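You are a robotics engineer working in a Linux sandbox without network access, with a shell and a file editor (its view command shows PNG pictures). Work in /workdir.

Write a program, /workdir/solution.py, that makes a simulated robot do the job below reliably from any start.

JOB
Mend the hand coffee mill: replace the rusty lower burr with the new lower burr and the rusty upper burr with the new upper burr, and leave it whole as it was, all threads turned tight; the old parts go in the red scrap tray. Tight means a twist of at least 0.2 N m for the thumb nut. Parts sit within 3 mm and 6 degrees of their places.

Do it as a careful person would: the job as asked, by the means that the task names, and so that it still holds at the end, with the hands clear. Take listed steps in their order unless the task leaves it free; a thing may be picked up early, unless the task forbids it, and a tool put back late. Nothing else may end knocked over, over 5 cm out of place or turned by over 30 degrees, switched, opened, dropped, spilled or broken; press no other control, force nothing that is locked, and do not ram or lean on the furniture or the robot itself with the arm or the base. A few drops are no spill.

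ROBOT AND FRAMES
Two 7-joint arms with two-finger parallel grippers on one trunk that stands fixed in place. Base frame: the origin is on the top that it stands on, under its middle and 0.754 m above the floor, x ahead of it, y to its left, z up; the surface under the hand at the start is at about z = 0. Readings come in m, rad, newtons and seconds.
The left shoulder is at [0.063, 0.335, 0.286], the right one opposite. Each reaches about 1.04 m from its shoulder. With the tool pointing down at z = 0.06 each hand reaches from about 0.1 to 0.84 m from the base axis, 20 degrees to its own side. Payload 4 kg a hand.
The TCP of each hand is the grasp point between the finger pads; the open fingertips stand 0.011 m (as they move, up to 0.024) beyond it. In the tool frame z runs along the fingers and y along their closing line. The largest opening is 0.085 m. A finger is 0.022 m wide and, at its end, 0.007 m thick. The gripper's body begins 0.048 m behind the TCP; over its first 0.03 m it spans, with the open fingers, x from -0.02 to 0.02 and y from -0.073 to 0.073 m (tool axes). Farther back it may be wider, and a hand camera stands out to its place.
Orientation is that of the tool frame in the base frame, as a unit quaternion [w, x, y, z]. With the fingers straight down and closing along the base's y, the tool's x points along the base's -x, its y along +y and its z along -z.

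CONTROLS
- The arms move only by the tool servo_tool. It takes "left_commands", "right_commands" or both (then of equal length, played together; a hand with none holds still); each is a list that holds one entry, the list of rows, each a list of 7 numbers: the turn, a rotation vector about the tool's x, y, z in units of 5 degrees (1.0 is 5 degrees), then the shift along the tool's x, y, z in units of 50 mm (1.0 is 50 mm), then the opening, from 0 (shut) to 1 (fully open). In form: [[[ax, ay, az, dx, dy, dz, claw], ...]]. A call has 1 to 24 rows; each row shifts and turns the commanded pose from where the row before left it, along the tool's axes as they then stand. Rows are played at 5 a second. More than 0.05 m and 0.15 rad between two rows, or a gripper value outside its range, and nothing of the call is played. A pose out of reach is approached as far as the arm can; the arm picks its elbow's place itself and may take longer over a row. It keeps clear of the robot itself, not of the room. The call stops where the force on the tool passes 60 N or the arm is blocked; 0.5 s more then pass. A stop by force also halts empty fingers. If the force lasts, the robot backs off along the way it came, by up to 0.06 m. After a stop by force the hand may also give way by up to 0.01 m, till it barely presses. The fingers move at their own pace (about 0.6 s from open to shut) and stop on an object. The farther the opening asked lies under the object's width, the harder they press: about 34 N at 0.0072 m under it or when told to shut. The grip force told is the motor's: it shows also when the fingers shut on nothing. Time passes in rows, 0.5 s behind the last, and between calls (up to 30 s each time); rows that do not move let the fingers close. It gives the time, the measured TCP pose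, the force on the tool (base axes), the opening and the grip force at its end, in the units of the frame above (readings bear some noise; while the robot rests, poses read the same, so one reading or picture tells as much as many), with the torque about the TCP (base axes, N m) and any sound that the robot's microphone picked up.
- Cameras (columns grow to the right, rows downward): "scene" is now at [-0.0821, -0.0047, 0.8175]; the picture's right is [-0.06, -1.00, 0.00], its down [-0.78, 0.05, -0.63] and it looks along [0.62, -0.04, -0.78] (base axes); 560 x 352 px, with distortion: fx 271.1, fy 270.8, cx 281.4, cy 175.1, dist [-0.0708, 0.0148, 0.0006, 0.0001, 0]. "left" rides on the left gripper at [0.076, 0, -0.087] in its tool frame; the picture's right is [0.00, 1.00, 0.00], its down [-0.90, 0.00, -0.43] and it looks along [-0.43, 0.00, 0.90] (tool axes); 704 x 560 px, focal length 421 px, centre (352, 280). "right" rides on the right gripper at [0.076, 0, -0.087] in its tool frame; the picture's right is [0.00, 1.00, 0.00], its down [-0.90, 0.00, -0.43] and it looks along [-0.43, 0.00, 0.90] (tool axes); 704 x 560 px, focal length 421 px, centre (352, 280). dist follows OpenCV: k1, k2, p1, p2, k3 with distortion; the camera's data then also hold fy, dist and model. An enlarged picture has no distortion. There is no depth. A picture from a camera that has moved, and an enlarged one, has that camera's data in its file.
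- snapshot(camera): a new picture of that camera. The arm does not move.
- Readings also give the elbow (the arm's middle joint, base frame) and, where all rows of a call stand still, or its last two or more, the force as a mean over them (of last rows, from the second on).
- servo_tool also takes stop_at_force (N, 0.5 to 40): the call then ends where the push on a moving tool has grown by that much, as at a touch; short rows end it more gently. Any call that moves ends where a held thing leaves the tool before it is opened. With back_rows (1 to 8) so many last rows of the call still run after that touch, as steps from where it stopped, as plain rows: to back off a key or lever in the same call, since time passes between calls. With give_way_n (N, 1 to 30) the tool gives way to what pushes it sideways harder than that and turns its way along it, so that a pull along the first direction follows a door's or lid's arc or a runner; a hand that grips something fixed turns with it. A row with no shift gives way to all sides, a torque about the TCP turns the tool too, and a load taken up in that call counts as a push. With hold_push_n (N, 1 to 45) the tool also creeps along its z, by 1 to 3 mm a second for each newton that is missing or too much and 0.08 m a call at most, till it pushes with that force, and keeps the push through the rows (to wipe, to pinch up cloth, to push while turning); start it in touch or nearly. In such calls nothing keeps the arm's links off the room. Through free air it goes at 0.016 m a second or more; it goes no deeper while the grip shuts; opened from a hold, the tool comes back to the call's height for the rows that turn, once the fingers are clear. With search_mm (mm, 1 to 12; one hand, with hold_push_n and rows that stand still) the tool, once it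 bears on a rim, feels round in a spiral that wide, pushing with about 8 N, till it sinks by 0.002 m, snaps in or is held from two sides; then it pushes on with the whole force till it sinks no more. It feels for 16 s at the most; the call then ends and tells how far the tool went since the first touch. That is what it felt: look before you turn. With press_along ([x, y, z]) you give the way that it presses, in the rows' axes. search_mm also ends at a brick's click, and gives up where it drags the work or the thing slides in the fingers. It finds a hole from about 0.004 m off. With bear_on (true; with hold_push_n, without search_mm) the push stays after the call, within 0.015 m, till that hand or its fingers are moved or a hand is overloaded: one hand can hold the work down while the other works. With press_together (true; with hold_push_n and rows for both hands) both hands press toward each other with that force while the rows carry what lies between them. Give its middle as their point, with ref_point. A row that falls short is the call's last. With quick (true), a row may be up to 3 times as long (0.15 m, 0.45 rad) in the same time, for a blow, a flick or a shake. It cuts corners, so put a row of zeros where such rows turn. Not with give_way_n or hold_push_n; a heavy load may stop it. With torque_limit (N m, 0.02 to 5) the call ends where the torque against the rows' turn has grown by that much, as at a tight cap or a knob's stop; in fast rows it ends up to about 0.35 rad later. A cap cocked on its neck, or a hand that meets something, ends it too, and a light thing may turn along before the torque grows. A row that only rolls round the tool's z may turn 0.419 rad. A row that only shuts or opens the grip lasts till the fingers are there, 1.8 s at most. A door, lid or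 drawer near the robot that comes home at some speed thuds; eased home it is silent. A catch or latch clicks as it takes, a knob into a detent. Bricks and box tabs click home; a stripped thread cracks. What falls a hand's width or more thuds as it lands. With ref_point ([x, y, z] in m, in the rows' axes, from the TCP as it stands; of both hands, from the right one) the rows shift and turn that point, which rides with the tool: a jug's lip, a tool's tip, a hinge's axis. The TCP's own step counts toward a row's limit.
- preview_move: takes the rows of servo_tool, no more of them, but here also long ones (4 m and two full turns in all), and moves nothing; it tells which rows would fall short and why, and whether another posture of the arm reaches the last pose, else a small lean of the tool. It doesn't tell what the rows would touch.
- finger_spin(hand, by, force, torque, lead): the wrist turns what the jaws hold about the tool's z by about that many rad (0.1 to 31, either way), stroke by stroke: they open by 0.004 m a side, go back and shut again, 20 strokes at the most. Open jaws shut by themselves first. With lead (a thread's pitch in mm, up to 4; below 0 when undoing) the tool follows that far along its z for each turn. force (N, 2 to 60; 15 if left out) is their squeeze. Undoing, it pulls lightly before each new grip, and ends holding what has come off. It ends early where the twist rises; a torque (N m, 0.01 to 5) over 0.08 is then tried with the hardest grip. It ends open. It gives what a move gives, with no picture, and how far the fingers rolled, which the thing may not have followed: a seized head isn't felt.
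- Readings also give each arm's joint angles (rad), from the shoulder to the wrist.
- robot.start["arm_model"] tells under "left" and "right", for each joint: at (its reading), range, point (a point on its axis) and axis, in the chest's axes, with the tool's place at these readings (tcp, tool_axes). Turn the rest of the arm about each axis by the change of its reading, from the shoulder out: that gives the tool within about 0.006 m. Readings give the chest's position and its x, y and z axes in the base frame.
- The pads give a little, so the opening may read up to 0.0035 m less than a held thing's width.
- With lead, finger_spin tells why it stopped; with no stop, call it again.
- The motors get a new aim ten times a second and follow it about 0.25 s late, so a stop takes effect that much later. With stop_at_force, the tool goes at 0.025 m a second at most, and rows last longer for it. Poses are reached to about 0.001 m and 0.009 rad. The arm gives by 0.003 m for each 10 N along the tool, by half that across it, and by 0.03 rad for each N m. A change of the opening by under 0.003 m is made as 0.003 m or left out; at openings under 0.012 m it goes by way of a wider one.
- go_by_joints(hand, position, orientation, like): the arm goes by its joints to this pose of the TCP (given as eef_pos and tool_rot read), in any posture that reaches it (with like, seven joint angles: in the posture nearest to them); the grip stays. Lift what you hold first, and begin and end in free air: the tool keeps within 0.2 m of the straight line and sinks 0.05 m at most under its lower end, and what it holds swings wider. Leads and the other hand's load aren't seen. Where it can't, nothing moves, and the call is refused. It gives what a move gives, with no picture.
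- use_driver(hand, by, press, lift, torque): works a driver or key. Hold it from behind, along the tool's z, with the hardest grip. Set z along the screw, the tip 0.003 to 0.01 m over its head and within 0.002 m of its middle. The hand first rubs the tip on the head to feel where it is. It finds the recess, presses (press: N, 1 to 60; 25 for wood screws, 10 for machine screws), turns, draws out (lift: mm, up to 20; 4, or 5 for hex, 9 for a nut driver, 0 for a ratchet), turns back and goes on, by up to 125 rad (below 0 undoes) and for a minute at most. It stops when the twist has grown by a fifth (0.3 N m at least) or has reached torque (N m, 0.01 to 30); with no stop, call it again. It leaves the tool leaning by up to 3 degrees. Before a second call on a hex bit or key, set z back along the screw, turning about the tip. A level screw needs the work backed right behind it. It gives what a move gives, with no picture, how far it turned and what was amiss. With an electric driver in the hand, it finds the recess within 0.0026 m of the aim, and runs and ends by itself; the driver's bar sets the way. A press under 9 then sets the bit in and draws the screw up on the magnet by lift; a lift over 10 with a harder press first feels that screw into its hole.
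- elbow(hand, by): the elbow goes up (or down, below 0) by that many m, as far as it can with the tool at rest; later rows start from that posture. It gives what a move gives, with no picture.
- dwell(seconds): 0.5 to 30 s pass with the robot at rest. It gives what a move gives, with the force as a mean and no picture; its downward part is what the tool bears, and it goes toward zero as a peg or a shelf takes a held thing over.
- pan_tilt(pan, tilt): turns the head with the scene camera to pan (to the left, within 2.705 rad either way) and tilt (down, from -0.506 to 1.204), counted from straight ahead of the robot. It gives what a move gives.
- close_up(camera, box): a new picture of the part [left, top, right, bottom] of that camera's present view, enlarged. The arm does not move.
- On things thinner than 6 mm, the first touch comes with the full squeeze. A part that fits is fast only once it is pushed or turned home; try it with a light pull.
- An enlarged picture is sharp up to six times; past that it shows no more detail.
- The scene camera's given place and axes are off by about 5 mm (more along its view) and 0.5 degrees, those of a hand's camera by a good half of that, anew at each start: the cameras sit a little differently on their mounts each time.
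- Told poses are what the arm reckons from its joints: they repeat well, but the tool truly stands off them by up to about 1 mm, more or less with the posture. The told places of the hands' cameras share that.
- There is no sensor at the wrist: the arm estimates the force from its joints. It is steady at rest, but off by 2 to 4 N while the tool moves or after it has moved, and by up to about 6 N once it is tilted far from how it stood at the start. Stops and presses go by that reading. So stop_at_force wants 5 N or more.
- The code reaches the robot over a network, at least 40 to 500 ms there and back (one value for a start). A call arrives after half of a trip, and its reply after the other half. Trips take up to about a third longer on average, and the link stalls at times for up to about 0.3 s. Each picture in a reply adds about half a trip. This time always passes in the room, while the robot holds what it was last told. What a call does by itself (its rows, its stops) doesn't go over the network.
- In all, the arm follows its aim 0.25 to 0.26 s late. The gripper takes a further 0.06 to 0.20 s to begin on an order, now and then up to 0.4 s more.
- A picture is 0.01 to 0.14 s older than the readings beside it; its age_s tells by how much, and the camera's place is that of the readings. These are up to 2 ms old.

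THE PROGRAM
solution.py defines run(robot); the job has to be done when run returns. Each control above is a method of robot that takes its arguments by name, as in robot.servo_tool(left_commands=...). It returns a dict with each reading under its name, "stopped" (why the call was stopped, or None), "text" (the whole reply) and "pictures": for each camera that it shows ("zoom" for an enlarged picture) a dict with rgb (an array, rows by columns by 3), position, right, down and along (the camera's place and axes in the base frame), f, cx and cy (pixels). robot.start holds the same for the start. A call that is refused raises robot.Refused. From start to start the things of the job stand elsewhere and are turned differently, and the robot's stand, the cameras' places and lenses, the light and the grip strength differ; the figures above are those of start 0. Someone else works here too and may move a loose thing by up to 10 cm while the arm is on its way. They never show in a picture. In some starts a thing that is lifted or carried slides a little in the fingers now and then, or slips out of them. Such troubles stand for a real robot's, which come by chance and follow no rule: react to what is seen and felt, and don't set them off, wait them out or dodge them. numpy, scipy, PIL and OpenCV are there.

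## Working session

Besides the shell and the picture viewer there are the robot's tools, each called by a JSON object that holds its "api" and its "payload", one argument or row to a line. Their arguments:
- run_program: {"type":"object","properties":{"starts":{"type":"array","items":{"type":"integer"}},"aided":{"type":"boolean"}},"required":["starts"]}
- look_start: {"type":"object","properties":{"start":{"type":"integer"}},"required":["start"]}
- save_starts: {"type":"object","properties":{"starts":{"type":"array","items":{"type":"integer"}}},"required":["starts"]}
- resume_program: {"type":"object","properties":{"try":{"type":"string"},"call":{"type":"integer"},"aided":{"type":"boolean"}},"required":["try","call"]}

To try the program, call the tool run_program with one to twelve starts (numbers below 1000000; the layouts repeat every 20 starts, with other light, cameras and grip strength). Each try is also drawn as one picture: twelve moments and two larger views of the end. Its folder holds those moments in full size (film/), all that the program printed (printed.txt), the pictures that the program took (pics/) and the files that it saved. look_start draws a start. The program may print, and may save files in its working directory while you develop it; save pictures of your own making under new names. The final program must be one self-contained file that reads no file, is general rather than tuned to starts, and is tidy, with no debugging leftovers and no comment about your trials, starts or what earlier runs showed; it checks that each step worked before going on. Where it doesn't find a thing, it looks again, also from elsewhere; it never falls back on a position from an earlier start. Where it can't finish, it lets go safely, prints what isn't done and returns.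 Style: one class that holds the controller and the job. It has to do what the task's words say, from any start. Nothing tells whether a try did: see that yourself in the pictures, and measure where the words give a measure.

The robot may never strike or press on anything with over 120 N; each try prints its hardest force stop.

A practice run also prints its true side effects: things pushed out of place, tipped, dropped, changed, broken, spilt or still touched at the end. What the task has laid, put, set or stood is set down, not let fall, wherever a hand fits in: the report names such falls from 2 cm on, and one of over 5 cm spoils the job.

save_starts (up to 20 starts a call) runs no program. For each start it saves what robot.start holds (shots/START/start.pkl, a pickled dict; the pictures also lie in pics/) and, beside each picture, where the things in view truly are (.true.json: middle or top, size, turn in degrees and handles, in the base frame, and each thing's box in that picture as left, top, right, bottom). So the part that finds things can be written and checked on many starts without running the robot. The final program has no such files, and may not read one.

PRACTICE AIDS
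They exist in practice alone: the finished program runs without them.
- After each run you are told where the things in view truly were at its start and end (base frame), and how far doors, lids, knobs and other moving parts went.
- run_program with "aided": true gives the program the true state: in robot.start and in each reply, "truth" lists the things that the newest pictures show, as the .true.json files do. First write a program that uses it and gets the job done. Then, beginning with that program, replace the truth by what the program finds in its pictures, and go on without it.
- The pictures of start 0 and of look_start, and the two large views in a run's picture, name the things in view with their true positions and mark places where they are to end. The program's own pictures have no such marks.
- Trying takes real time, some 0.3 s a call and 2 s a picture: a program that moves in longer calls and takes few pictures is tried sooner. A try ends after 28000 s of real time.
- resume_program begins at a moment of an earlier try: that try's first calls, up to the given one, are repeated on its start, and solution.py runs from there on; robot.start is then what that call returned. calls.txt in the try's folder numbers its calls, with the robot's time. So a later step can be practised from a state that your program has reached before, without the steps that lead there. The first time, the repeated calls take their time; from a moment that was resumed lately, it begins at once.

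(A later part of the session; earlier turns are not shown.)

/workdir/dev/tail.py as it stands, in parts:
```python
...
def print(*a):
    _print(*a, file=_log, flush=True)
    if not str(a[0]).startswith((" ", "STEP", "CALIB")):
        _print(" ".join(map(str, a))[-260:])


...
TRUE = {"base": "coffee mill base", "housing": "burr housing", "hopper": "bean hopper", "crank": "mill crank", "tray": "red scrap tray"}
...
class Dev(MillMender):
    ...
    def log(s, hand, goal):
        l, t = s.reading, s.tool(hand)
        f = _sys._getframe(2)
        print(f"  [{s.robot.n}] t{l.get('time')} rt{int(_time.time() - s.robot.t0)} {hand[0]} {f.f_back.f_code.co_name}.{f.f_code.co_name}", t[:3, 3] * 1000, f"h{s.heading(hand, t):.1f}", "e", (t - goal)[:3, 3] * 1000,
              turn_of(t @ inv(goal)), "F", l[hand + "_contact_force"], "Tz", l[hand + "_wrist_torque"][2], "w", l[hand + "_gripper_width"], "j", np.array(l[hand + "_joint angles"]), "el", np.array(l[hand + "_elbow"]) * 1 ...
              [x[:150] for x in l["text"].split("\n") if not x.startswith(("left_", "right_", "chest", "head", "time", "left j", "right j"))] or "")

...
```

```bash
cd /workdir; sed -n 697,765p runs/018_start61/log.txt | sed -E 's/ rt[0-9]+//; s/ +/ /g; s/ el \[[^]]*\]//' | cut -c1-330
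```

```text
 [552] t1497.7 r close_in.travel [ 621.4 -224.1 310.1] h69.7 e [ 0.5 -0.1 0.1] [ 0.1 0. -0.1] F [-1.7, -1.3, -0.2] Tz 0.04 w 0.0701 j [ 0.4 0.8 0.3 0.7 -0. 1.8 1.1] 
 [553] t1499.1 r travel.move [ 619.4 -224.2 299. ] h70.4 e [-1.5 -0.2 4. ] [ 6.8 -3.2 0.6] F [-2.8, 0.4, -1.8] Tz 0.24 w 0.0701 j [ 0.5 1. 0.7 0.4 -0.1 2.1 1.1] ['right hand out of reach, approached as far as the arm can: row 4 (row 4: joint 6 at its end (1 is at the shoulder); short by 0.003 m and 0.087 rad)']
ABUSE FAILED the right hand did not get where it should
STEP bring ('right', 'new lower burr', 'bench') call 553 cpu 467
 [554] t1500.1 r back_off.feel [ 618.4 -225.8 305.3] h70.5 e [ -1. -1.6 -33.7] [-0.1 -0.5 0.1] F [-3.9, 0.9, -3.3] Tz 0.27 w 0.0701 j [ 0.5 1. 0.6 0.4 -0. 2.1 1.1] ['right hand out of reach, approached as far as the arm can: row 2 (row 2: joint 6 at its end (1 is at the shoulder); short by 0.003 m and 0.0 rad)']
 [555] t1501.4 r travel.move [ 617.9 -225.2 309.9] h70.3 e [-0.5 0.6 -0.1] [ 0.3 0.2 -0.2] F [-2.2, -0.4, -0.8] Tz 0.2 w 0.0701 j [ 0.5 0.9 0.6 0.7 -0.1 1.9 1.1] 
 [556] t1503.6 r look_at.travel [ 608. -267.5 409.4] h70.1 e [ 0.3 -0.3 -0. ] [ 0.1 -0.2 0.1] F [-0.3, -2.5, -0.5] Tz 0.12 w 0.0701 j [-0. 0.5 0.1 1. -0.5 1.6 1.4] 
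 [558] t1506.6 r travel.move [ 580.5 -258.7 376.1] h70.1 e [-0.1 -0. 0.7] [ 0.1 -0.4 0.1] F [-1.5, -2.6, -0.1] Tz 0.15 w 0.0701 j [-0. 0.4 0.1 1.2 -0.5 1.4 1.4] 
 [560] t1509.8 r look_at.travel [ 518.5 -429. 311.6] h70.3 e [-0.3 -0.3 -0.1] [-0.2 0.1 0.3] F [0.8, -1.4, 0.9] Tz 0.5 w 0.0701 j [-0.9 0.6 -0.3 1.5 -0.8 1.5 2.1] 
LIES [559] new lower burr True 90 [ 586.4 -229.9 11.4] lean 0.3 yaw 70.1 [(0.74, 90, -110), (0.66, 0, 0), (0.66, 180, 0)] cpu 3 TRUE [0.588, -0.231, 0.04] [0.01, 0.07] yaw 160.0 tilt 90
 [563] t1518.0 r close_in.travel [ 590.9 -219.1 309.5] h69.9 e [ 0.4 -0.4 -0.5] [-0.1 -0.2 -0.1] F [-1.7, -0.7, -1.6] Tz 0.14 w 0.0701 j [ 0.5 0.7 0.4 0.9 -0. 1.7 1. ] 
 [564] t1518.8 r travel.move [ 589.9 -218.3 295.4] h69.9 e [-0.6 0.4 0.4] [-0.1 -0.2 -0.1] F [-3.0, -1.0, -1.4] Tz 0.11 w 0.0701 j [ 0.5 0.7 0.3 0.9 -0. 1.7 1. ] 
 [567] t1531.8 r close_in.feel [ 590.7 -217.3 51.5] h69.9 e [0.2 1.4 0.6] [-0. -0.2 -0.2] F [-2.4, 0.0, -0.7] Tz 0.21 w 0.0701 j [ 0.5 0.9 0.3 1.3 -0. 1.1 1. ] 
 [568] t1533.3 r grip.fingers [ 590.9 -217.2 51.6] h69.9 e [0.4 1.5 0.7] [-0. -0.2 -0.2] F [-2.2, -1.0, -0.8] Tz 0.2 w 0.0548 j [ 0.5 0.9 0.3 1.3 -0. 1.1 1. ] 
 [569] t1535.4 r lift.feel [ 590.8 -217.4 82.2] h69.9 e [0.3 1.3 0.7] [ 0. -0.3 -0.1] F [-1.5, 0.3, -2.6] Tz 0.11 w 0.0548 j [ 0.5 0.9 0.3 1.3 -0. 1.1 1. ] 
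 [570] t1539.3 r travel.move [ 590.6 -217.6 314.7] h69.9 e [0.1 1.1 0.2] [-0. -0.2 -0.2] F [-3.2, -0.3, -2.1] Tz 0.26 w 0.0548 j [ 0.5 0.7 0.4 0.8 -0. 1.7 1. ] 
 [573] t1546.8 r put.travel [ 416.1 -176.7 315. ] h-19.8 e [ 0.1 -0.1 0. ] [ 0.1 -0.1 0.2] F [0.7, 0.9, -1.1] Tz 0.06 w 0.0548 j [ 0.1 0.4 -0.3 1.4 -0.1 1.6 -0.7] 
 [574] t1547.6 r travel.move [ 416. -176.6 314.1] h-19.8 e [-0. -0. -0.4] [ 0.1 -0.1 0.2] F [0.4, 0.0, -1.3] Tz 0.03 w 0.0548 j [ 0.1 0.4 -0.3 1.4 -0.1 1.6 -0.7] 
 [578] t1553.0 r set_down.travel [ 542. -234.1 314.5] h-65.2 e [ 0.5 -1. -0.6] [ 0. 0.2 -0.2] F [-0.5, 0.4, -2.6] Tz 0.31 w 0.0548 j [-0.1 0.5 -0.3 1.2 -0.1 1.5 -1.3] 
 [579] t1555.3 r travel.move [ 540.6 -233.1 101.4] h-65.1 e [-0.9 -0. -0.2] [-0.1 0. -0.1] F [1.4, -2.3, -3.7] Tz 0.31 w 0.0548 j [-0.1 0.7 -0.3 1.6 -0.1 1. -1.2] 
 [580] t1559.1 r lower.feel [ 540.6 -233.4 51.5] h-65.1 e [-0.9 -0.3 2.7] [-0. 0.1 -0.1] F [0.5, -0.2, -2.1] Tz 0.31 w 0.0548 j [-0.1 0.8 -0.2 1.6 -0.1 0.9 -1.1] ["stopped in row 15 (right hand): the force on the tool changed by as much as was asked; the commanded pose now lies on the row's line, as far along as "]
 [581] t1560.1 r let_go.fingers [ 541.1 -233.4 51.6] h-65.1 e [-0.4 -0.3 0.1] [-0.1 0. -0.1] F [0.3, 0.3, 0.7] Tz 0.26 w 0.0691 j [-0.1 0.8 -0.2 1.6 -0.1 0.9 -1.1] 
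 [582] t1561.1 r set_down.move [ 541. -233.3 91.5] h-65.1 e [-0.5 -0.2 0. ] [-0.1 0. -0.1] F [-1.6, -1.2, -1.1] Tz 0.01 w 0.0691 j [-0.1 0.8 -0.2 1.6 -0.1 0.9 -1.1] 
 [583] t1562.9 r travel.move [ 540.7 -232.8 310.9] h-65.1 e [-0.8 0.3 0.9] [-0.1 0. -0.1] F [-1.8, -1.6, 0.2] Tz 0.13 w 0.0691 j [-0.1 0.5 -0.3 1.2 -0.1 1.5 -1.3] 
 [587] t1573.5 r look_at.travel [ 526.7 -247.4 409.8] h70.0 e [ 0.2 -0.1 0.4] [-0.1 0.1 0. ] F [0.5, -3.0, -0.4] Tz 0.24 w 0.0691 j [-0.2 0.3 -0.1 1.3 -0.4 1.4 1.3] 
 [589] t1577.5 r travel.move [ 526.7 -247. 375.3] h70.2 e [-0.6 0.5 -0.1] [-0.2 0.2 0.2] F [1.5, -0.5, 0.8] Tz 0.22 w 0.0691 j [-0.2 0.3 -0.2 1.4 -0.4 1.3 1.4] 
 [591] t1580.8 r look_at.travel [ 465.4 -418.1 311.8] h69.8 e [-0.1 -0.6 0.1] [ 0.2 -0.1 -0.2] F [1.1, -2.0, 1.1] Tz 0.4 w 0.0691 j [-1. 0.5 -0.3 1.7 -0.8 1.5 2.2] 
LIES [590] new lower burr True 90 [ 533.9 -220.9 13.7] lean 0.5 yaw -64.7 [(0.69, 90, -65), (0.83, 180, 0)] cpu 3 TRUE [0.536, -0.22, 0.04] [0.011, 0.069] yaw 25.0 tilt 90
 [596] t1597.2 r close_in.travel [ 541.6 -235.8 310.2] h-64.6 e [0.2 0.4 0.2] [ 0. -0.1 0.2] F [-0.1, -1.6, -1.4] Tz 0.09 w 0.0691 j [-0.3 0.7 -0.3 1.1 -0.4 1.7 -1.1] 
 [597] t1598.0 r travel.move [ 541.5 -236.7 294.9] h-64.4 e [ 0.1 -0.5 -0.1] [ 0.1 -0.2 0.3] F [-0.6, -0.7, -1.6] Tz 0.21 w 0.0691 j [-0.3 0.7 -0.3 1.1 -0.4 1.7 -1.1] 
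 [600] t1610.8 r close_in.feel [ 539.9 -237.9 49.4] h-64.5 e [-1.5 -1.7 0.9] [-0. -0.3 0.3] F [1.0, -1.1, -1.2] Tz 0.45 w 0.0691 j [-0.3 1. -0.2 1.4 -0.4 1.2 -0.8] 
 [601] t1612.5 r grip.fingers [ 540.1 -237.4 49.6] h-64.5 e [-1.3 -1.2 1.1] [-0. 0.2 0.3] F [0.4, -2.1, -0.8] Tz 0.42 w 0.0544 j [-0.3 1. -0.2 1.4 -0.4 1.2 -0.8] 
 [602] t1613.4 r lift.feel [ 540. -237.4 49.6] h-64.5 e [-1.4 -1.2 0.8] [-0. 0.2 0.3] F [0.3, -2.3, -0.9] Tz 0.42 w 0.0544 j [-0.3 1. -0.2 1.4 -0.4 1.2 -0.8] 
 [603] t1617.7 r travel.move [ 540.5 -237.8 310.7] h-64.5 e [-0.9 -1.6 0.7] [-0.1 0.1 0.2] F [-0.7, -0.7, -2.4] Tz 0.22 w 0.0544 j [-0.3 0.7 -0.3 1.1 -0.4 1.7 -1.1] 
 [608] t1631.2 r put.travel [ 617.5 -293.6 309.7] h114.9 e [ 0.3 0.2 -0.3] [ 0.2 -0.1 -0.1] F [0.7, -0.6, -2.3] Tz 0.17 w 0.0544 j [-0.3 0.9 -0.5 0.7 -0.1 1.8 1.9] 
 FIT [610] new lower burr sup 0.90 col 1.00 teeth 0.0026 [ 617.4 -292.8 282.4] lean 21.4 yaw 114.9 moved [-0.7 1.9 -2.3] TRUE [0.616, -0.291, 0.289] [0.273, 0.306] yaw -153.0 tilt 159
 [611] t1635.0 r set_down.travel [ 579. -229.2 310.5] h114.8 e [-0.1 0.2 0.5] [ 0.1 0. -0.2] F [1.1, 0.3, -1.2] Tz 0.32 w 0.0544 j [-0.4 0.9 -0.6 0.9 -0.3 1.8 1.9] 
 [612] t1637.2 r travel.move [ 579.2 -230.3 86.9] h114.9 e [ 0.1 -0.9 -0.3] [ 0.2 -0.1 -0.2] F [1.2, 0.6, -2.2] Tz 0.46 w 0.0544 j [-0.4 1.2 -0.5 1.1 -0.2 1.4 2.2] 
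 [613] t1640.8 r lower.feel [ 579.2 -229.4 36.6] h114.8 e [0.1 0. 2.2] [ 0.2 -0.1 -0.3] F [0.2, -4.1, 0.2] Tz 0.28 w 0.0544 j [-0.4 1.3 -0.5 1.1 -0.2 1.4 2.2] ["stopped in row 15 (right hand): the force on the tool changed by as much as was asked; the commanded pose now lies on the row's line, as far along as "]
 [614] t1641.8 r let_go.fingers [ 579.2 -229.3 36.5] h114.8 e [ 0.1 0.1 -0.1] [ 0.2 -0.1 -0.3] F [0.3, -3.9, 0.2] Tz 0.27 w 0.074 j [-0.4 1.3 -0.5 1.1 -0.2 1.4 2.2] 
 [615] t1642.6 r set_down.move [ 578.2 -230.5 76.5] h114.8 e [-0.9 -1.1 -0.1] [ 0.1 0. -0.2] F [0.6, -1.3, -0.1] Tz 0.3 w 0.074 j [-0.4 1.2 -0.5 1.1 -0.2 1.4 2.2] 
 [616] t1644.6 r travel.move [ 579. -230.1 310.4] h114.8 e [-0.1 -0.7 0.4] [-0. -0.1 -0.2] F [1.3, 0.5, 0.5] Tz 0.49 w 0.074 j [-0.4 0.9 -0.6 0.9 -0.3 1.8 1.9] 
 [618] t1648.6 r look_at.travel [ 567.4 -246.8 409.8] h70.0 e [-0.2 0.1 0.4] [-0.1 0.1 0. ] F [-1.1, -2.5, -1.4] Tz 0.17 w 0.074 j [-0.1 0.4 -0.1 1.2 -0.4 1.5 1.3] 
 [620] t1651.9 r travel.move [ 566. -247.6 376.2] h69.9 e [-0.5 0.1 0.8] [ 0.1 0. -0.1] F [-1.6, -1.9, 0.0] Tz 0.23 w 0.074 j [-0.1 0.4 -0.1 1.3 -0.4 1.4 1.3] 
 [622] t1655.1 r look_at.travel [ 504.4 -417.7 311.3] h69.9 e [-0.2 -0. -0.4] [-0.3 0. -0.1] F [0.0, -2.0, 1.7] Tz 0.3 w 0.074 j [-0.9 0.6 -0.3 1.6 -0.7 1.4 2.1] 
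LIES [621] new lower burr True 180 [ 573.3 -220. 12.8] lean 1.5 yaw 0.0 [(0.3, 90, -129), (0.75, 180, 0), (0.77, 0, 0)] cpu 3 TRUE [0.575, -0.22, 0.019] [0.012, 0.025] yaw -153.0 tilt 180
 [626] t1668.8 r close_in.travel [ 578.2 -222.3 310.1] h-29.9 e [-0.4 0.1 0.1] [-0. 0. 0.2] F [-1.4, -0.8, -1.8] Tz 0.04 w 0.074 j [ 0.1 0.7 -0. 0.9 -0.1 1.8 -0.7] 
 [627] t1670.3 r travel.move [ 577.6 -222.3 301.6] h-30.0 e [-1. 0.1 6.6] [ -6.1 -11.7 0.3] F [0.6, -0.7, 0.2] Tz 0.25 w 0.0688 j [-0. 0.9 -0.4 0.6 0. 2.1 -0.8] ['right hand out of reach, approached as far as the arm can: row 3 (row 3: joint 6 at its end (1 is at the shoulder); short by 0.003 m and 0.105 rad)']
Mishap: the right hand did not get where it should.
 [628] t1671.3 r back_off.feel [ 578.6 -223.9 308.5] h-30.3 e [ 1. -1.6 -33.1] [ 0.4 -0.6 -0.3] F [0.4, -0.4, -0.4] Tz 0.28 w 0.0688 j [-0.1 0.9 -0.5 0.6 0.1 2. -0.8] ['right hand out of reach, approached as far as the arm can: row 2 (row 2: joint 6 at its end (1 is at the shoulder); short by 0.004 m and 0.017 rad)']
 [631] t1680.0 r look_at.travel [ 565.8 -247. 409.5] h70.1 e [-0.3 0.1 0.1] [-0. -0. 0.1] F [-0.9, -2.2, -0.2] Tz 0.2 w 0.0688 j [-0.1 0.4 -0.1 1.2 -0.4 1.5 1.3] 
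 [633] t1683.7 r travel.move [ 565. -247. 375.5] h70.0 e [-0.6 0.4 0.1] [ 0. -0.1 -0. ] F [-0.3, -1.8, 0.4] Tz 0.31 w 0.0688 j [-0.1 0.4 -0.1 1.3 -0.4 1.4 1.3] 
 [635] t1687.0 r look_at.travel [ 503.4 -417.8 311.8] h69.8 e [-0.4 -0.4 0.1] [-0.2 -0.2 -0.2] F [0.7, -0.9, 0.6] Tz 0.33 w 0.0688 j [-0.9 0.6 -0.3 1.6 -0.8 1.4 2.1] 
LIES [634] new lower burr True 180 [ 573.4 -219.9 11.8] lean 0.6 yaw 0.0 [(0.36, 90, 159), (0.78, 180, 0), (0.78, 0, 0)] cpu 5 TRUE [0.575, -0.22, 0.019] [0.012, 0.025] yaw -153.0 tilt 180
 [639] t1703.3 r close_in.travel [ 577.5 -224.2 309.5] h-39.8 e [-0.2 -0.4 -0.5] [-0.3 0. 0.2] F [-0.6, -2.3, -1.2] Tz 0.13 w 0.0688 j [ 0. 0.8 -0.2 0.8 -0.2 1.8 -0.8] 
 [640] t1705.6 r travel.move [ 575.1 -224.7 294.8] h-40.9 e [-2.6 -0.9 -0.2] [ 0.5 -1.2 -0.9] F [0.0, -2.2, 0.1] Tz 0.12 w 0.0688 j [-0.2 1.1 -0.9 0.6 0.1 2. -1.1] 
 [641] t1706.4 r close_in.feel [ 575.1 -224.5 294.9] h-40.9 e [ -2.6 -0.7 259. ] [ 0.4 -1.3 -0.9] F [-0.1, -2.2, 0.4] Tz 0.11 w 0.0688 j [-0.2 1.1 -0.9 0.6 0.1 2. -1.1] ['right hand out of reach, approached as far as the arm can: row 1 (row 1: joint 6 at its end (1 is at the shoulder); short by 0.005 m and 0.035 rad)']
Mishap: the fingers met something above the new lower burr.
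 [642] t1707.5 r back_off.feel [ 576.4 -224.9 301.2] h-40.9 e [ 1.3 -0.4 -33.7] [ 0.1 -0.5 0. ] F [-0.3, -2.0, 1.3] Tz 0.19 w 0.0688 j [-0.2 1. -0.8 0.5 0.1 2.1 -1.1] ['right hand out of reach, approached as far as the arm can: row 2 (row 2: joint 6 at its end (1 is at the shoulder); short by 0.004 m and 0.017 rad)']
 [643] t1708.7 r travel.move [ 575.4 -224.6 309.3] h-40.8 e [-1. 0.3 -0.7] [-0. -0.1 -0.1] F [-0.4, -0.4, -0.2] Tz 0.15 w 0.0688 j [-0.2 0.9 -0.8 0.7 0.2 1.9 -1.1] 
 [646] t1717.9 r look_at.travel [ 565.8 -247.4 410. ] h70.1 e [-0.3 -0.3 0.6] [ 0.1 -0.2 0.1] F [0.3, -3.7, 0.7] Tz 0.29 w 0.0688 j [-0.1 0.4 -0.1 1.2 -0.4 1.5 1.3] 
 [648] t1720.8 r travel.move [ 566. -247.2 375.5] h70.1 e [-0.3 0.3 0.1] [ 0.1 -0.2 0.1] F [0.2, -1.1, 0.3] Tz 0.22 w 0.0688 j [-0.1 0.4 -0.1 1.3 -0.4 1.4 1.4] 
 [650] t1724.0 r look_at.travel [ 504.6 -417.4 311.6] h70.1 e [ 0.2 0.1 -0.1] [ 0.2 -0.2 0.1] F [1.0, -2.0, 0.2] Tz 0.41 w 0.0688 j [-0.9 0.6 -0.3 1.6 -0.8 1.4 2.1] 
LIES [649] new lower burr True 180 [ 573.4 -219.7 11.9] lean 0.7 yaw 0.0 [(0.31, 90, 156), (0.78, 0, 0), (0.79, 180, 0)] cpu 5 TRUE [0.575, -0.22, 0.019] [0.012, 0.025] yaw -153.0 tilt 180
 [654] t1740.4 r close_in.travel [ 577.6 -223.9 310. ] h-40.1 e [-0.1 -0.3 -0. ] [-0.1 -0.1 -0.1] F [-0.2, 1.2, 0.4] Tz 0.19 w 0.0688 j [-0. 0.8 -0.2 0.8 -0.2 1.8 -0.8] 
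 [655] t1742.2 r travel.move [ 575.5 -224.9 294.6] h-41.3 e [-2.2 -1.3 -0.4] [ 0.4 -1. -1.3] F [0.2, 1.6, 0.7] Tz 0.35 w 0.0688 j [-0.2 1. -0.6 0.6 -0.1 2. -1. ] 
 [656] t1743.0 r close_in.feel [ 575.5 -224.9 294.5] h-41.3 e [ -2.2 -1.3 258.5] [ 0.5 -1. -1.3] F [1.2, -0.1, -0.2] Tz 0.28 w 0.0688 j [-0.2 1. -0.6 0.6 -0.1 2. -1. ] ['right hand out of reach, approached as far as the arm can: row 1 (row 1: joint 6 at its end (1 is at the shoulder); short by 0.005 m and 0.035 rad)']
Mishap: the fingers met something above the new lower burr.
RECOVERED new lower burr False TRUE [0.575, -0.22, 0.019] [0.012, 0.025] yaw -153.0 tilt 180
```

```bash
cd /workdir; sed -n 590,640p runs/018_start61/log.txt | sed -E 's/ rt[0-9]+//; s/ +/ /g; s/ el \[[^]]*\]//; s/ j \[[^]]*\]//' | cut -c1-230
```

```text
 FIT [412] hopper sup 0.45 col 0.59 [567.5 -17.5 174.4] lean 19.7 yaw -91.6 moved [4.4 3.4 0.2] TRUE [0.556, -0.03, 0.191] [0.164, 0.218] yaw 89.0 tilt 0
 FIT [412] hopper sup 0.45 col 0.62 [561.6 -13.6 174.7] lean 20.0 yaw -91.3 moved [2.1 5.2 0.5] TRUE [0.556, -0.03, 0.191] [0.164, 0.218] yaw 89.0 tilt 0
 [413] t1241.5 l travel.move [512.8 -30.7 293.8] h-90.1 e [ 0.1 -0.7 -1.2] [-0. -0.3 -0.1] F [1.5, 0.4, -3.3] Tz 0.29 w 0.0161 
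 [414] t1245.9 l close_in.feel [513. -30.3 228.6] h-90.1 e [ 0.3 -0.3 -0.4] [-0. -0.3 -0.1] F [2.3, 1.5, -0.2] Tz 0.15 w 0.0161 
 [415] t1247.0 l grip.fingers [513. -30.2 228.7] h-90.0 e [ 0.3 -0.2 -0.3] [ 0. 0.2 -0. ] F [1.0, 1.7, 1.7] Tz 0.11 w 0.0043 
 [416] t1251.4 l lift.feel [512.7 -30.5 322.9] h-90.2 e [ 0. -0.5 -0.2] [-0. -0.2 -0.2] F [-0.3, 0.4, -2.9] Tz -0.1 w 0.0043 
 [417] t1252.7 l travel.move [513.3 -30.4 339.1] h-90.2 e [ 0.6 -0.4 -0.7] [ 0.2 -0. -0.2] F [1.3, 2.1, -4.3] Tz -0.04 w 0.0043 
 [418] t1254.9 l travel.move [431.9 160.2 340.3] h-90.2 e [-0. 0.1 -0.1] [-0. -0. -0.2] F [2.0, -0.4, -1.6] Tz 0.05 w 0.0043 
 [419] t1255.7 l travel.move [432.2 159.7 339.5] h-90.2 e [ 0.3 -0.4 -0.3] [-0. -0. -0.2] F [1.5, -1.0, -2.0] Tz 0.07 w 0.0043 
 FIT [421] hopper sup 0.91 col 0.59 [474.7 159.6 274.6] lean 0.1 yaw -90.2 moved [-0.3 -0.1 -0.2] TRUE [0.475, 0.16, 0.302] [0.274, 0.329] yaw 88.0 tilt 0
 [422] t1257.8 l travel.move [432.6 120. 339.8] h-90.2 e [ 0.4 -0.3 -0.4] [-0. 0. -0.2] F [0.2, 1.5, -2.8] Tz 0.03 w 0.0043 
 [423] t1260.2 l travel.move [432.3 120.4 125.8] h-90.2 e [ 0.1 0.1 -1.1] [-0.2 0. -0.2] F [0.8, 2.5, -2.3] Tz 0.24 w 0.0043 
 [424] t1263.9 l lower.feel [432.8 120.2 76.6] h-90.2 e [ 0.6 -0.1 1.6] [-0.1 -0.1 -0.2] F [2.6, 1.8, 0.8] Tz 0.24 w 0.0043 ["stopped in row 14 (left hand): the force on the tool changed by as much as was asked; the commanded pose
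 [425] t1264.9 l let_go.fingers [432.8 120.2 76.4] h-90.2 e [ 0.6 -0.1 -0.2] [-0.1 -0.1 -0.2] F [2.9, 1.9, 0.4] Tz 0.24 w 0.0161 
 [426] t1265.7 l set_down.move [432.4 120.1 117.3] h-90.2 e [ 0.2 -0.2 0.7] [-0.1 -0.1 -0.2] F [1.2, 2.3, -0.5] Tz -0.02 w 0.0161 
 [427] t1266.6 l travel.move [433.3 119.6 137.1] h-90.2 e [ 0.7 -0.3 0.1] [-0.2 -0.1 -0.2] F [1.4, 1.8, -1.1] Tz -0.15 w 0.0161 
 FIT [428] hopper sup 0.88 col 0.75 [475. 119.8 12.2] lean 0.0 yaw -90.2 moved [-0.4 -0. 0.2] TRUE [0.475, 0.12, 0.039] [0.012, 0.066] yaw 88.0 tilt 0
 [429] t1268.4 l travel.move [432.9 119.8 309.8] h-90.0 e [ 0.3 -0.1 -0.2] [-0.2 -0. -0. ] F [1.2, 1.3, -1.3] Tz 0.01 w 0.0161 
 [430] t1270.2 l find.travel [434.2 105.4 310.6] h-80.1 e [0.1 0.2 0.6] [-0. -0.1 -0.1] F [2.8, 1.7, 0.1] Tz 0.26 w 0.0161 
 [431] t1271.6 l travel.move [433.7 105.4 136.7] h-80.0 e [-0.4 0.2 -0.8] [ 0.2 -0.1 0. ] F [0.6, 1.9, -0.8] Tz 0.29 w 0.0161 
 FIT [432] hopper sup 0.85 col 0.30 [475.3 119.3 11.9] lean 0.1 yaw -90.2 moved [ 0.3 -0.5 -0.1] TRUE [0.475, 0.12, 0.039] [0.012, 0.066] yaw 88.0 tilt 0
 FIT [434] hopper sup 0.84 col 0.30 [475.3 119.6 11.9] lean 0.1 yaw 0.0 moved [-0.5 6.9 -0.1] TRUE [0.475, 0.12, 0.039] [0.012, 0.066] yaw 88.0 tilt 0
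 [435] t1273.8 l travel.move [433.8 105. 310. ] h-80.2 e [-0.3 -0.2 -0. ] [-0.2 -0.2 -0.2] F [3.4, 2.7, -2.6] Tz 0.27 w 0.0161 
 [438] t1281.0 l look_at.travel [421.2 120.6 408.2] h-0.3 e [-0.2 0.1 -0.1] [ 0.3 0. -0.3] F [1.7, -0.3, 0.6] Tz 0.06 w 0.0161 
 FIT [440] hopper sup 0.92 col 0.97 [474.4 119.7 11.9] lean 0.0 yaw 0.0 moved [-0.1 0.7 -0.1] TRUE [0.475, 0.12, 0.039] [0.012, 0.066] yaw 88.0 tilt 0
 [443] t1288.8 l find.travel [433.7 104.8 310.1] h-79.8 e [ 0.2 -0.3 0.1] [ 0.2 -0.2 0.2] F [2.8, 2.9, -0.9] Tz 0.28 w 0.0161 
 [444] t1290.2 l travel.move [433.2 105.7 136.9] h-79.6 e [-0.3 0.6 -0.4] [ 0.2 -0. 0.4] F [2.0, 1.0, 0.7] Tz 0.37 w 0.0161 
 FIT [445] hopper sup 0.84 col 0.31 [475.5 119.5 11.9] lean 0.1 yaw 0.0 moved [ 1.1 -0.2 -0.1] TRUE [0.475, 0.12, 0.039] [0.012, 0.066] yaw 88.0 tilt 0
 FIT [447] hopper sup 0.83 col 0.31 [475.5 119.6 11.9] lean 0.1 yaw 0.0 moved [ 2.8 5.8 -0.1] TRUE [0.475, 0.12, 0.039] [0.012, 0.066] yaw 88.0 tilt 0
 [448] t1292.3 l travel.move [433.4 105.1 310.6] h-79.9 e [-0.1 -0. 0.6] [-0.1 -0.2 0.1] F [2.5, -0.4, 0.6] Tz 0.1 w 0.0161 
 [451] t1299.7 l look_at.travel [421.1 120. 408.6] h-0.1 e [-0.3 -0.5 0.3] [ 0.1 -0.2 -0.1] F [2.9, 2.0, -1.6] Tz -0.11 w 0.0161 
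 FIT [453] hopper sup 0.92 col 0.95 [474.3 119.9 11.8] lean 0.0 yaw 0.0 moved [ 1.3 -0.6 -0.2] TRUE [0.475, 0.12, 0.039] [0.012, 0.066] yaw 88.0 tilt 0
 [456] t1307.4 l find.travel [433.5 105.7 309.6] h-79.9 e [ 0. 0.3 -0.4] [0. 0. 0.1] F [1.2, 1.6, -0.5] Tz 0.24 w 0.0161 
 [457] t1308.8 l travel.move [433.9 104.6 137.1] h-79.9 e [ 0.4 -0.8 -0.1] [0.1 0.1 0.1] F [0.6, 1.6, 0.0] Tz 0.25 w 0.0161 
 FIT [458] hopper sup 0.84 col 0.32 [475.4 119.6 11.7] lean 0.1 yaw 0.0 moved [ 1.1 -0.4 -0.3] TRUE [0.475, 0.12, 0.039] [0.012, 0.066] yaw 88.0 tilt 0
 FIT [460] hopper sup 0.81 col 0.31 [475.5 119.6 11.8] lean 0.1 yaw 0.0 moved [ 4.6 17.5 -0.2] TRUE [0.475, 0.12, 0.039] [0.012, 0.066] yaw 88.0 tilt 0
 FIT [461] hopper sup 0.86 col 0.31 [475.6 119.5 11.8] lean 0.1 yaw 0.0 moved [ -1.7 -10.7 -0.2] TRUE [0.475, 0.12, 0.039] [0.012, 0.066] yaw 88.0 tilt 0
 [462] t1311.2 l travel.move [433.2 105.5 310.7] h-80.0 e [-0.3 0.1 0.7] [-0.2 -0.1 -0. ] F [2.2, 1.9, 0.5] Tz 0.22 w 0.0161 
 [465] t1318.4 l look_at.travel [421. 120.7 408.3] h-0.1 e [-0.4 0.2 -0. ] [ 0.2 0. -0.1] F [2.5, 0.2, -0.7] Tz -0.05 w 0.0161 
 FIT [467] hopper sup 0.91 col 0.97 [474.6 120.1 11.7] lean 0.0 yaw 0.0 moved [ 2.9 5.2 -0.3] TRUE [0.475, 0.12, 0.039] [0.012, 0.066] yaw 88.0 tilt 0
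 [470] t1326.2 l find.travel [434.1 105. 309.6] h-80.1 e [ 0.4 -0.5 -0.4] [ 0. 0. -0.1] F [1.9, 2.6, -1.3] Tz 0.31 w 0.0161 
 [471] t1327.8 l travel.move [433.7 105.5 136.5] h-79.9 e [ 0. -0. -0.6] [0.2 0.3 0.1] F [3.0, 2.0, 1.2] Tz 0.39 w 0.0161 
 FIT [472] hopper sup 0.85 col 0.34 [475.5 119.5 12. ] lean 0.1 yaw 0.0 moved [ 1. -0.6 -0. ] TRUE [0.475, 0.12, 0.039] [0.012, 0.066] yaw 88.0 tilt 0
 FIT [474] hopper sup 0.83 col 0.33 [475.6 119.8 12. ] lean 0.1 yaw 0.0 moved [ 1.9 7.3 -0. ] TRUE [0.475, 0.12, 0.039] [0.012, 0.066] yaw 88.0 tilt 0
 [475] t1329.9 l travel.move [434.1 105.7 310.5] h-80.0 e [0.4 0.2 0.5] [-0.2 -0.1 -0. ] F [2.3, 2.6, -1.6] Tz 0.09 w 0.0161 
 [478] t1337.1 l look_at.travel [421.5 120.5 408.3] h-0.1 e [ 0.1 -0. -0. ] [ 0. 0. -0.1] F [2.8, 3.5, -0.4] Tz -0.28 w 0.0161 
 FIT [480] hopper sup 0.92 col 0.98 [474.4 120. 11.9] lean 0.0 yaw 0.0 moved [ 2.5 1.8 -0.1] TRUE [0.475, 0.12, 0.039] [0.012, 0.066] yaw 88.0 tilt 0
ABUSE FAILED the hopper could not be measured
STEP bring ('left', 'hopper', 'bench') call 480 cpu 444
 [481] t1339.8 l back_off.feel [420.9 120.7 447.4] h-0.1 e [-0.5 0.2 -0.9] [-0.1 0. -0.1] F [1.9, 0.4, -0.2] Tz -0.12 w 0.0161 
 [484] t1348.8 l look_at.travel [474.7 148. 407.8] h-90.1 e [-0.2 -0.6 -0.5] [-0.1 -0.1 -0.1] F [3.1, -0.9, 0.3] Tz -0.13 w 0.0161 
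```

```bash
cd /workdir; python3 - <<'X'
import re,glob,collections,numpy as np
D=collections.defaultdict(list)
for f in glob.glob('runs/01[5678]_*/log.txt'):
    for l in open(f):
        m=re.match(r' FIT \[(\d+)\] (.*?) sup ([\d.]+) col ([\d.]+).*?\[\s*([-\d.]+)\s+([-\d.]+)\s+([-\d.]+)\s*\].*?TRUE \[([-\d.]+), ([-\d.]+), ([-\d.]+)\]',l)
        if m:
            n,name,sup,col,x,y,z,tx,ty,tz=m.groups(); sup,col,x,y,z,tx,ty=map(float,(sup,col,x,y,z,tx,ty))
            if z<30 and sup>0.45:
                d=np.hypot(x-tx*1000,y-ty*1000)
                ok = d<6 if name!='crank' else abs(d-44)<6
                D[name,ok].append((col,sup,f.split('/')[1],int(n)))
for k in sorted(D):
    a=np.array([x[:2] for x in D[k]])
    print(k,len(a),'col pct',np.percentile(a[:,0],[0,2,10,50,90,100]).round(2),'sup',np.percentile(a[:,1],[0,2,10,50,90,100]).round(2))
    if k[1]: print('    low',sorted(D[k])[:4])
    else: print('    high',sorted(D[k],key=lambda x:-x[1])[:6])
X
ls runs/018_start61; cat runs/017_start3/printed.txt | tail -12
```

```text
('base', np.True_) 38 col pct [0.67 0.67 0.67 0.9  0.98 1.  ] sup [0.53 0.54 0.57 0.68 0.72 0.74]
    low [(0.67, 0.53, '017_start7', 253), (0.67, 0.54, '017_start42', 255), (0.67, 0.55, '017_start3', 262), (0.67, 0.56, '017_start58', 300)]
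('crank', np.True_) 69 col pct [0.89 0.89 1.   1.   1.   1.  ] sup [0.66 0.76 0.8  0.85 0.89 0.92]
    low [(0.89, 0.76, '018_start74', 197), (0.89, 0.77, '018_start60', 205), (0.89, 0.77, '018_start62', 200), (0.89, 0.78, '018_start61', 194)]
('hopper', np.True_) 96 col pct [0.17 0.18 0.25 0.67 0.86 1.  ] sup [0.57 0.6  0.7  0.88 0.92 0.94]
    low [(0.17, 0.63, '018_start62', 524), (0.17, 0.7, '016_start36', 719), (0.18, 0.63, '018_start62', 585), (0.18, 0.7, '016_start36', 657)]
('housing', np.True_) 41 col pct [0.83 0.84 0.88 0.89 0.92 0.92] sup [0.81 0.81 0.82 0.86 0.87 0.88]
    low [(0.83, 0.82, '016_start22', 344), (0.84, 0.87, '016_start25', 350), (0.87, 0.86, '016_start33', 335), (0.88, 0.81, '017_start58', 154)]
('new lower burr', np.False_) 27 col pct [1. 1. 1. 1. 1. 1.] sup [0.55 0.56 0.57 0.6  0.63 0.66]
    high [(1.0, 0.66, '017_start6', 46), (1.0, 0.65, '016_start25', 50), (1.0, 0.64, '018_start70', 46), (1.0, 0.63, '017_start7', 48), (1.0, 0.63, '018_start68', 46), (1.0, 0.63, '016_start21', 48)]
('new lower burr', np.True_) 77 col pct [1. 1. 1. 1. 1. 1.] sup [0.5  0.53 0.67 0.84 0.92 0.95]
    low [(1.0, 0.5, '018_start61', 498), (1.0, 0.53, '017_start55', 199), (1.0, 0.53, '018_start74', 345), (1.0, 0.53, '018_start74', 349)]
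('new upper burr', np.True_) 46 col pct [1. 1. 1. 1. 1. 1.] sup [0.79 0.8  0.82 0.86 0.91 0.92]
    low [(1.0, 0.79, '018_start74', 51), (1.0, 0.8, '017_start53', 221), (1.0, 0.81, '015_start20', 49), (1.0, 0.82, '015_start24', 53)]
('rusty lower burr', np.True_) 12 col pct [0. 0. 0. 0. 0. 0.] sup [0.88 0.89 0.91 0.94 0.95 0.96]
    low [(0.0, 0.88, '017_start58', 198), (0.0, 0.91, '017_start59', 193), (0.0, 0.92, '017_start55', 194), (0.0, 0.94, '017_start40', 194)]
('rusty upper burr', np.True_) 12 col pct [0.02 0.02 0.04 0.08 0.1  0.12] sup [0.95 0.95 0.95 0.97 0.98 0.98]
    low [(0.02, 0.95, '017_start58', 176), (0.04, 0.97, '017_start59', 173), (0.07, 0.95, '017_start55', 174), (0.08, 0.96, '017_start6', 174)]
('thumb nut', np.True_) 84 col pct [0.72 0.83 1.   1.   1.   1.  ] sup [0.59 0.69 0.76 0.81 0.83 0.84]
    low [(0.72, 0.8, '018_start60', 151), (0.82, 0.82, '018_start68', 113), (0.83, 0.8, '018_start68', 176), (0.83, 0.81, '018_start60', 115)]
('tray', np.False_) 3 col pct [0.   0.04 0.19 0.93 0.99 1.  ] sup [0.5  0.51 0.53 0.64 0.66 0.66]
    high [(1.0, 0.66, '017_start58', 166), (0.93, 0.64, '017_start58', 168), (0.0, 0.5, '016_start36', 567)]
('tray', np.True_) 59 col pct [0.31 0.31 0.46 0.86 1.   1.  ] sup [0.48 0.51 0.56 0.71 0.77 0.81]
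    low [(0.31, 0.48, '016_start36', 689), (0.31, 0.54, '016_start36', 565), (0.33, 0.53, '016_start36', 628), (0.33, 0.56, '016_start36', 630)]
calls.txt
film.png
log.pkl
log.txt
printed.txt
solution.py
Mishap: the housing slipped out of the fingers.
TWIST 0.3 True ['fingers rolled: 0.017', 'stopped: the twist at the wrist rose to the torque asked for'] gap 0.15 [77.0, 87.0]
TWIST 0.4 True ['fingers rolled: 0.017', 'stopped: the twist at the wrist rose to the torque asked for'] gap 0.15 [74.0, 87.0]
The mill is mended.
```

```bash
cd /workdir; grep -n -E "^(STEP|Mishap|RECOV|DROPPED|ABUSE|MAKESHIFT)" runs/018_start68/log.txt | cut -c1-200; grep -l -E "rusty.*slipped" runs/*/log.txt runs/*/printed.txt; grep -h -E "slipped" runs/01[2-7]*/printed.txt | sort | uniq -c
```

```text
1:STEP survey () call 0 cpu 1
227:STEP bring ('right', 'thumb nut', 'bench') call 49 cpu 17
273:STEP bring ('right', 'thumb nut', 'bench') call 96 cpu 19
283:RECOVERED thumb nut True  TRUE [0.538, -0.082, 0.021] [0.012, 0.03] yaw -129.0 tilt 0
290:STEP bring ('right', 'thumb nut', 'bench') call 123 cpu 24
306:RECOVERED thumb nut True  TRUE [0.454, -0.109, 0.021] [0.012, 0.03] yaw -149.0 tilt 0
315:MAKESHIFT thumb nut False [ 454.  -108.8   69.1] lean 179.9 yaw -170.0
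316:STEP bring ('right', 'thumb nut', 'bench') call 150 cpu 31
333:RECOVERED thumb nut True  TRUE [0.475, -0.09, 0.021] [0.012, 0.03] yaw 91.0 tilt 0
334:STEP bring ('right', 'crank', 'bench') call 176 cpu 39
359:MAKESHIFT crank True [ 434.2 -233.2   68.4] lean 155.1 yaw -89.8
360:STEP bring ('right', 'crank', 'bench') call 205 cpu 41
376:RECOVERED crank True  TRUE [0.436, -0.216, 0.033] [0.009, 0.057] yaw 90.0 tilt 2
465:ABUSE FAILED the crank is nowhere to be seen
466:STEP bring ('right', 'crank', 'bench') call 352 cpu 433
481:RECOVERED crank True  TRUE [0.435, -0.216, 0.033] [0.009, 0.057] yaw 90.0 tilt 2
482:STEP bring ('left', 'hopper', 'mill') call 378 cpu 445
512:STEP bring ('left', 'hopper', 'mill') call 395 cpu 447
536:RECOVERED hopper True  TRUE [0.555, 0.02, 0.191] [0.164, 0.218] yaw 89.0 tilt 0
537:STEP bring ('left', 'hopper', 'bench') call 399 cpu 448
582:ABUSE FAILED the fingers did not close on the hopper
583:STEP bring ('left', 'hopper', 'bench') call 430 cpu 450
597:RECOVERED hopper True  TRUE [0.476, 0.258, 0.039] [0.012, 0.066] yaw 91.0 tilt 0
598:STEP bring ('right', 'new lower burr', 'bench') call 448 cpu 468
612:MAKESHIFT new lower burr True [ 511.2 -217.3   70.4] lean 155.0 yaw -80.0
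613:STEP bring ('right', 'new lower burr', 'bench') call 462 cpu 468
631:RECOVERED new lower burr True  TRUE [0.515, -0.15, 0.019] [0.012, 0.025] yaw 171.0 tilt 0
635:ABUSE FAILED the right hand did not get where it should
636:STEP bring ('right', 'new lower burr', 'bench') call 492 cpu 480
645:RECOVERED new lower burr True  TRUE [0.515, -0.15, 0.019] [0.012, 0.025] yaw 171.0 tilt 0
      1 ABUSE FAILED the crank slipped out of the fingers
      1 ABUSE FAILED the new lower burr slipped out of the fingers
      1 ABUSE FAILED the new upper burr slipped out of the fingers
      3 Mishap: the crank slipped out of the fingers.
      5 Mishap: the hopper slipped out of the fingers.
      3 Mishap: the housing slipped out of the fingers.
      2 Mishap: the new lower burr slipped out of the fingers.
      1 Mishap: the new upper burr slipped out of the fingers.
      3 Mishap: the thumb nut slipped out of the fingers.
```

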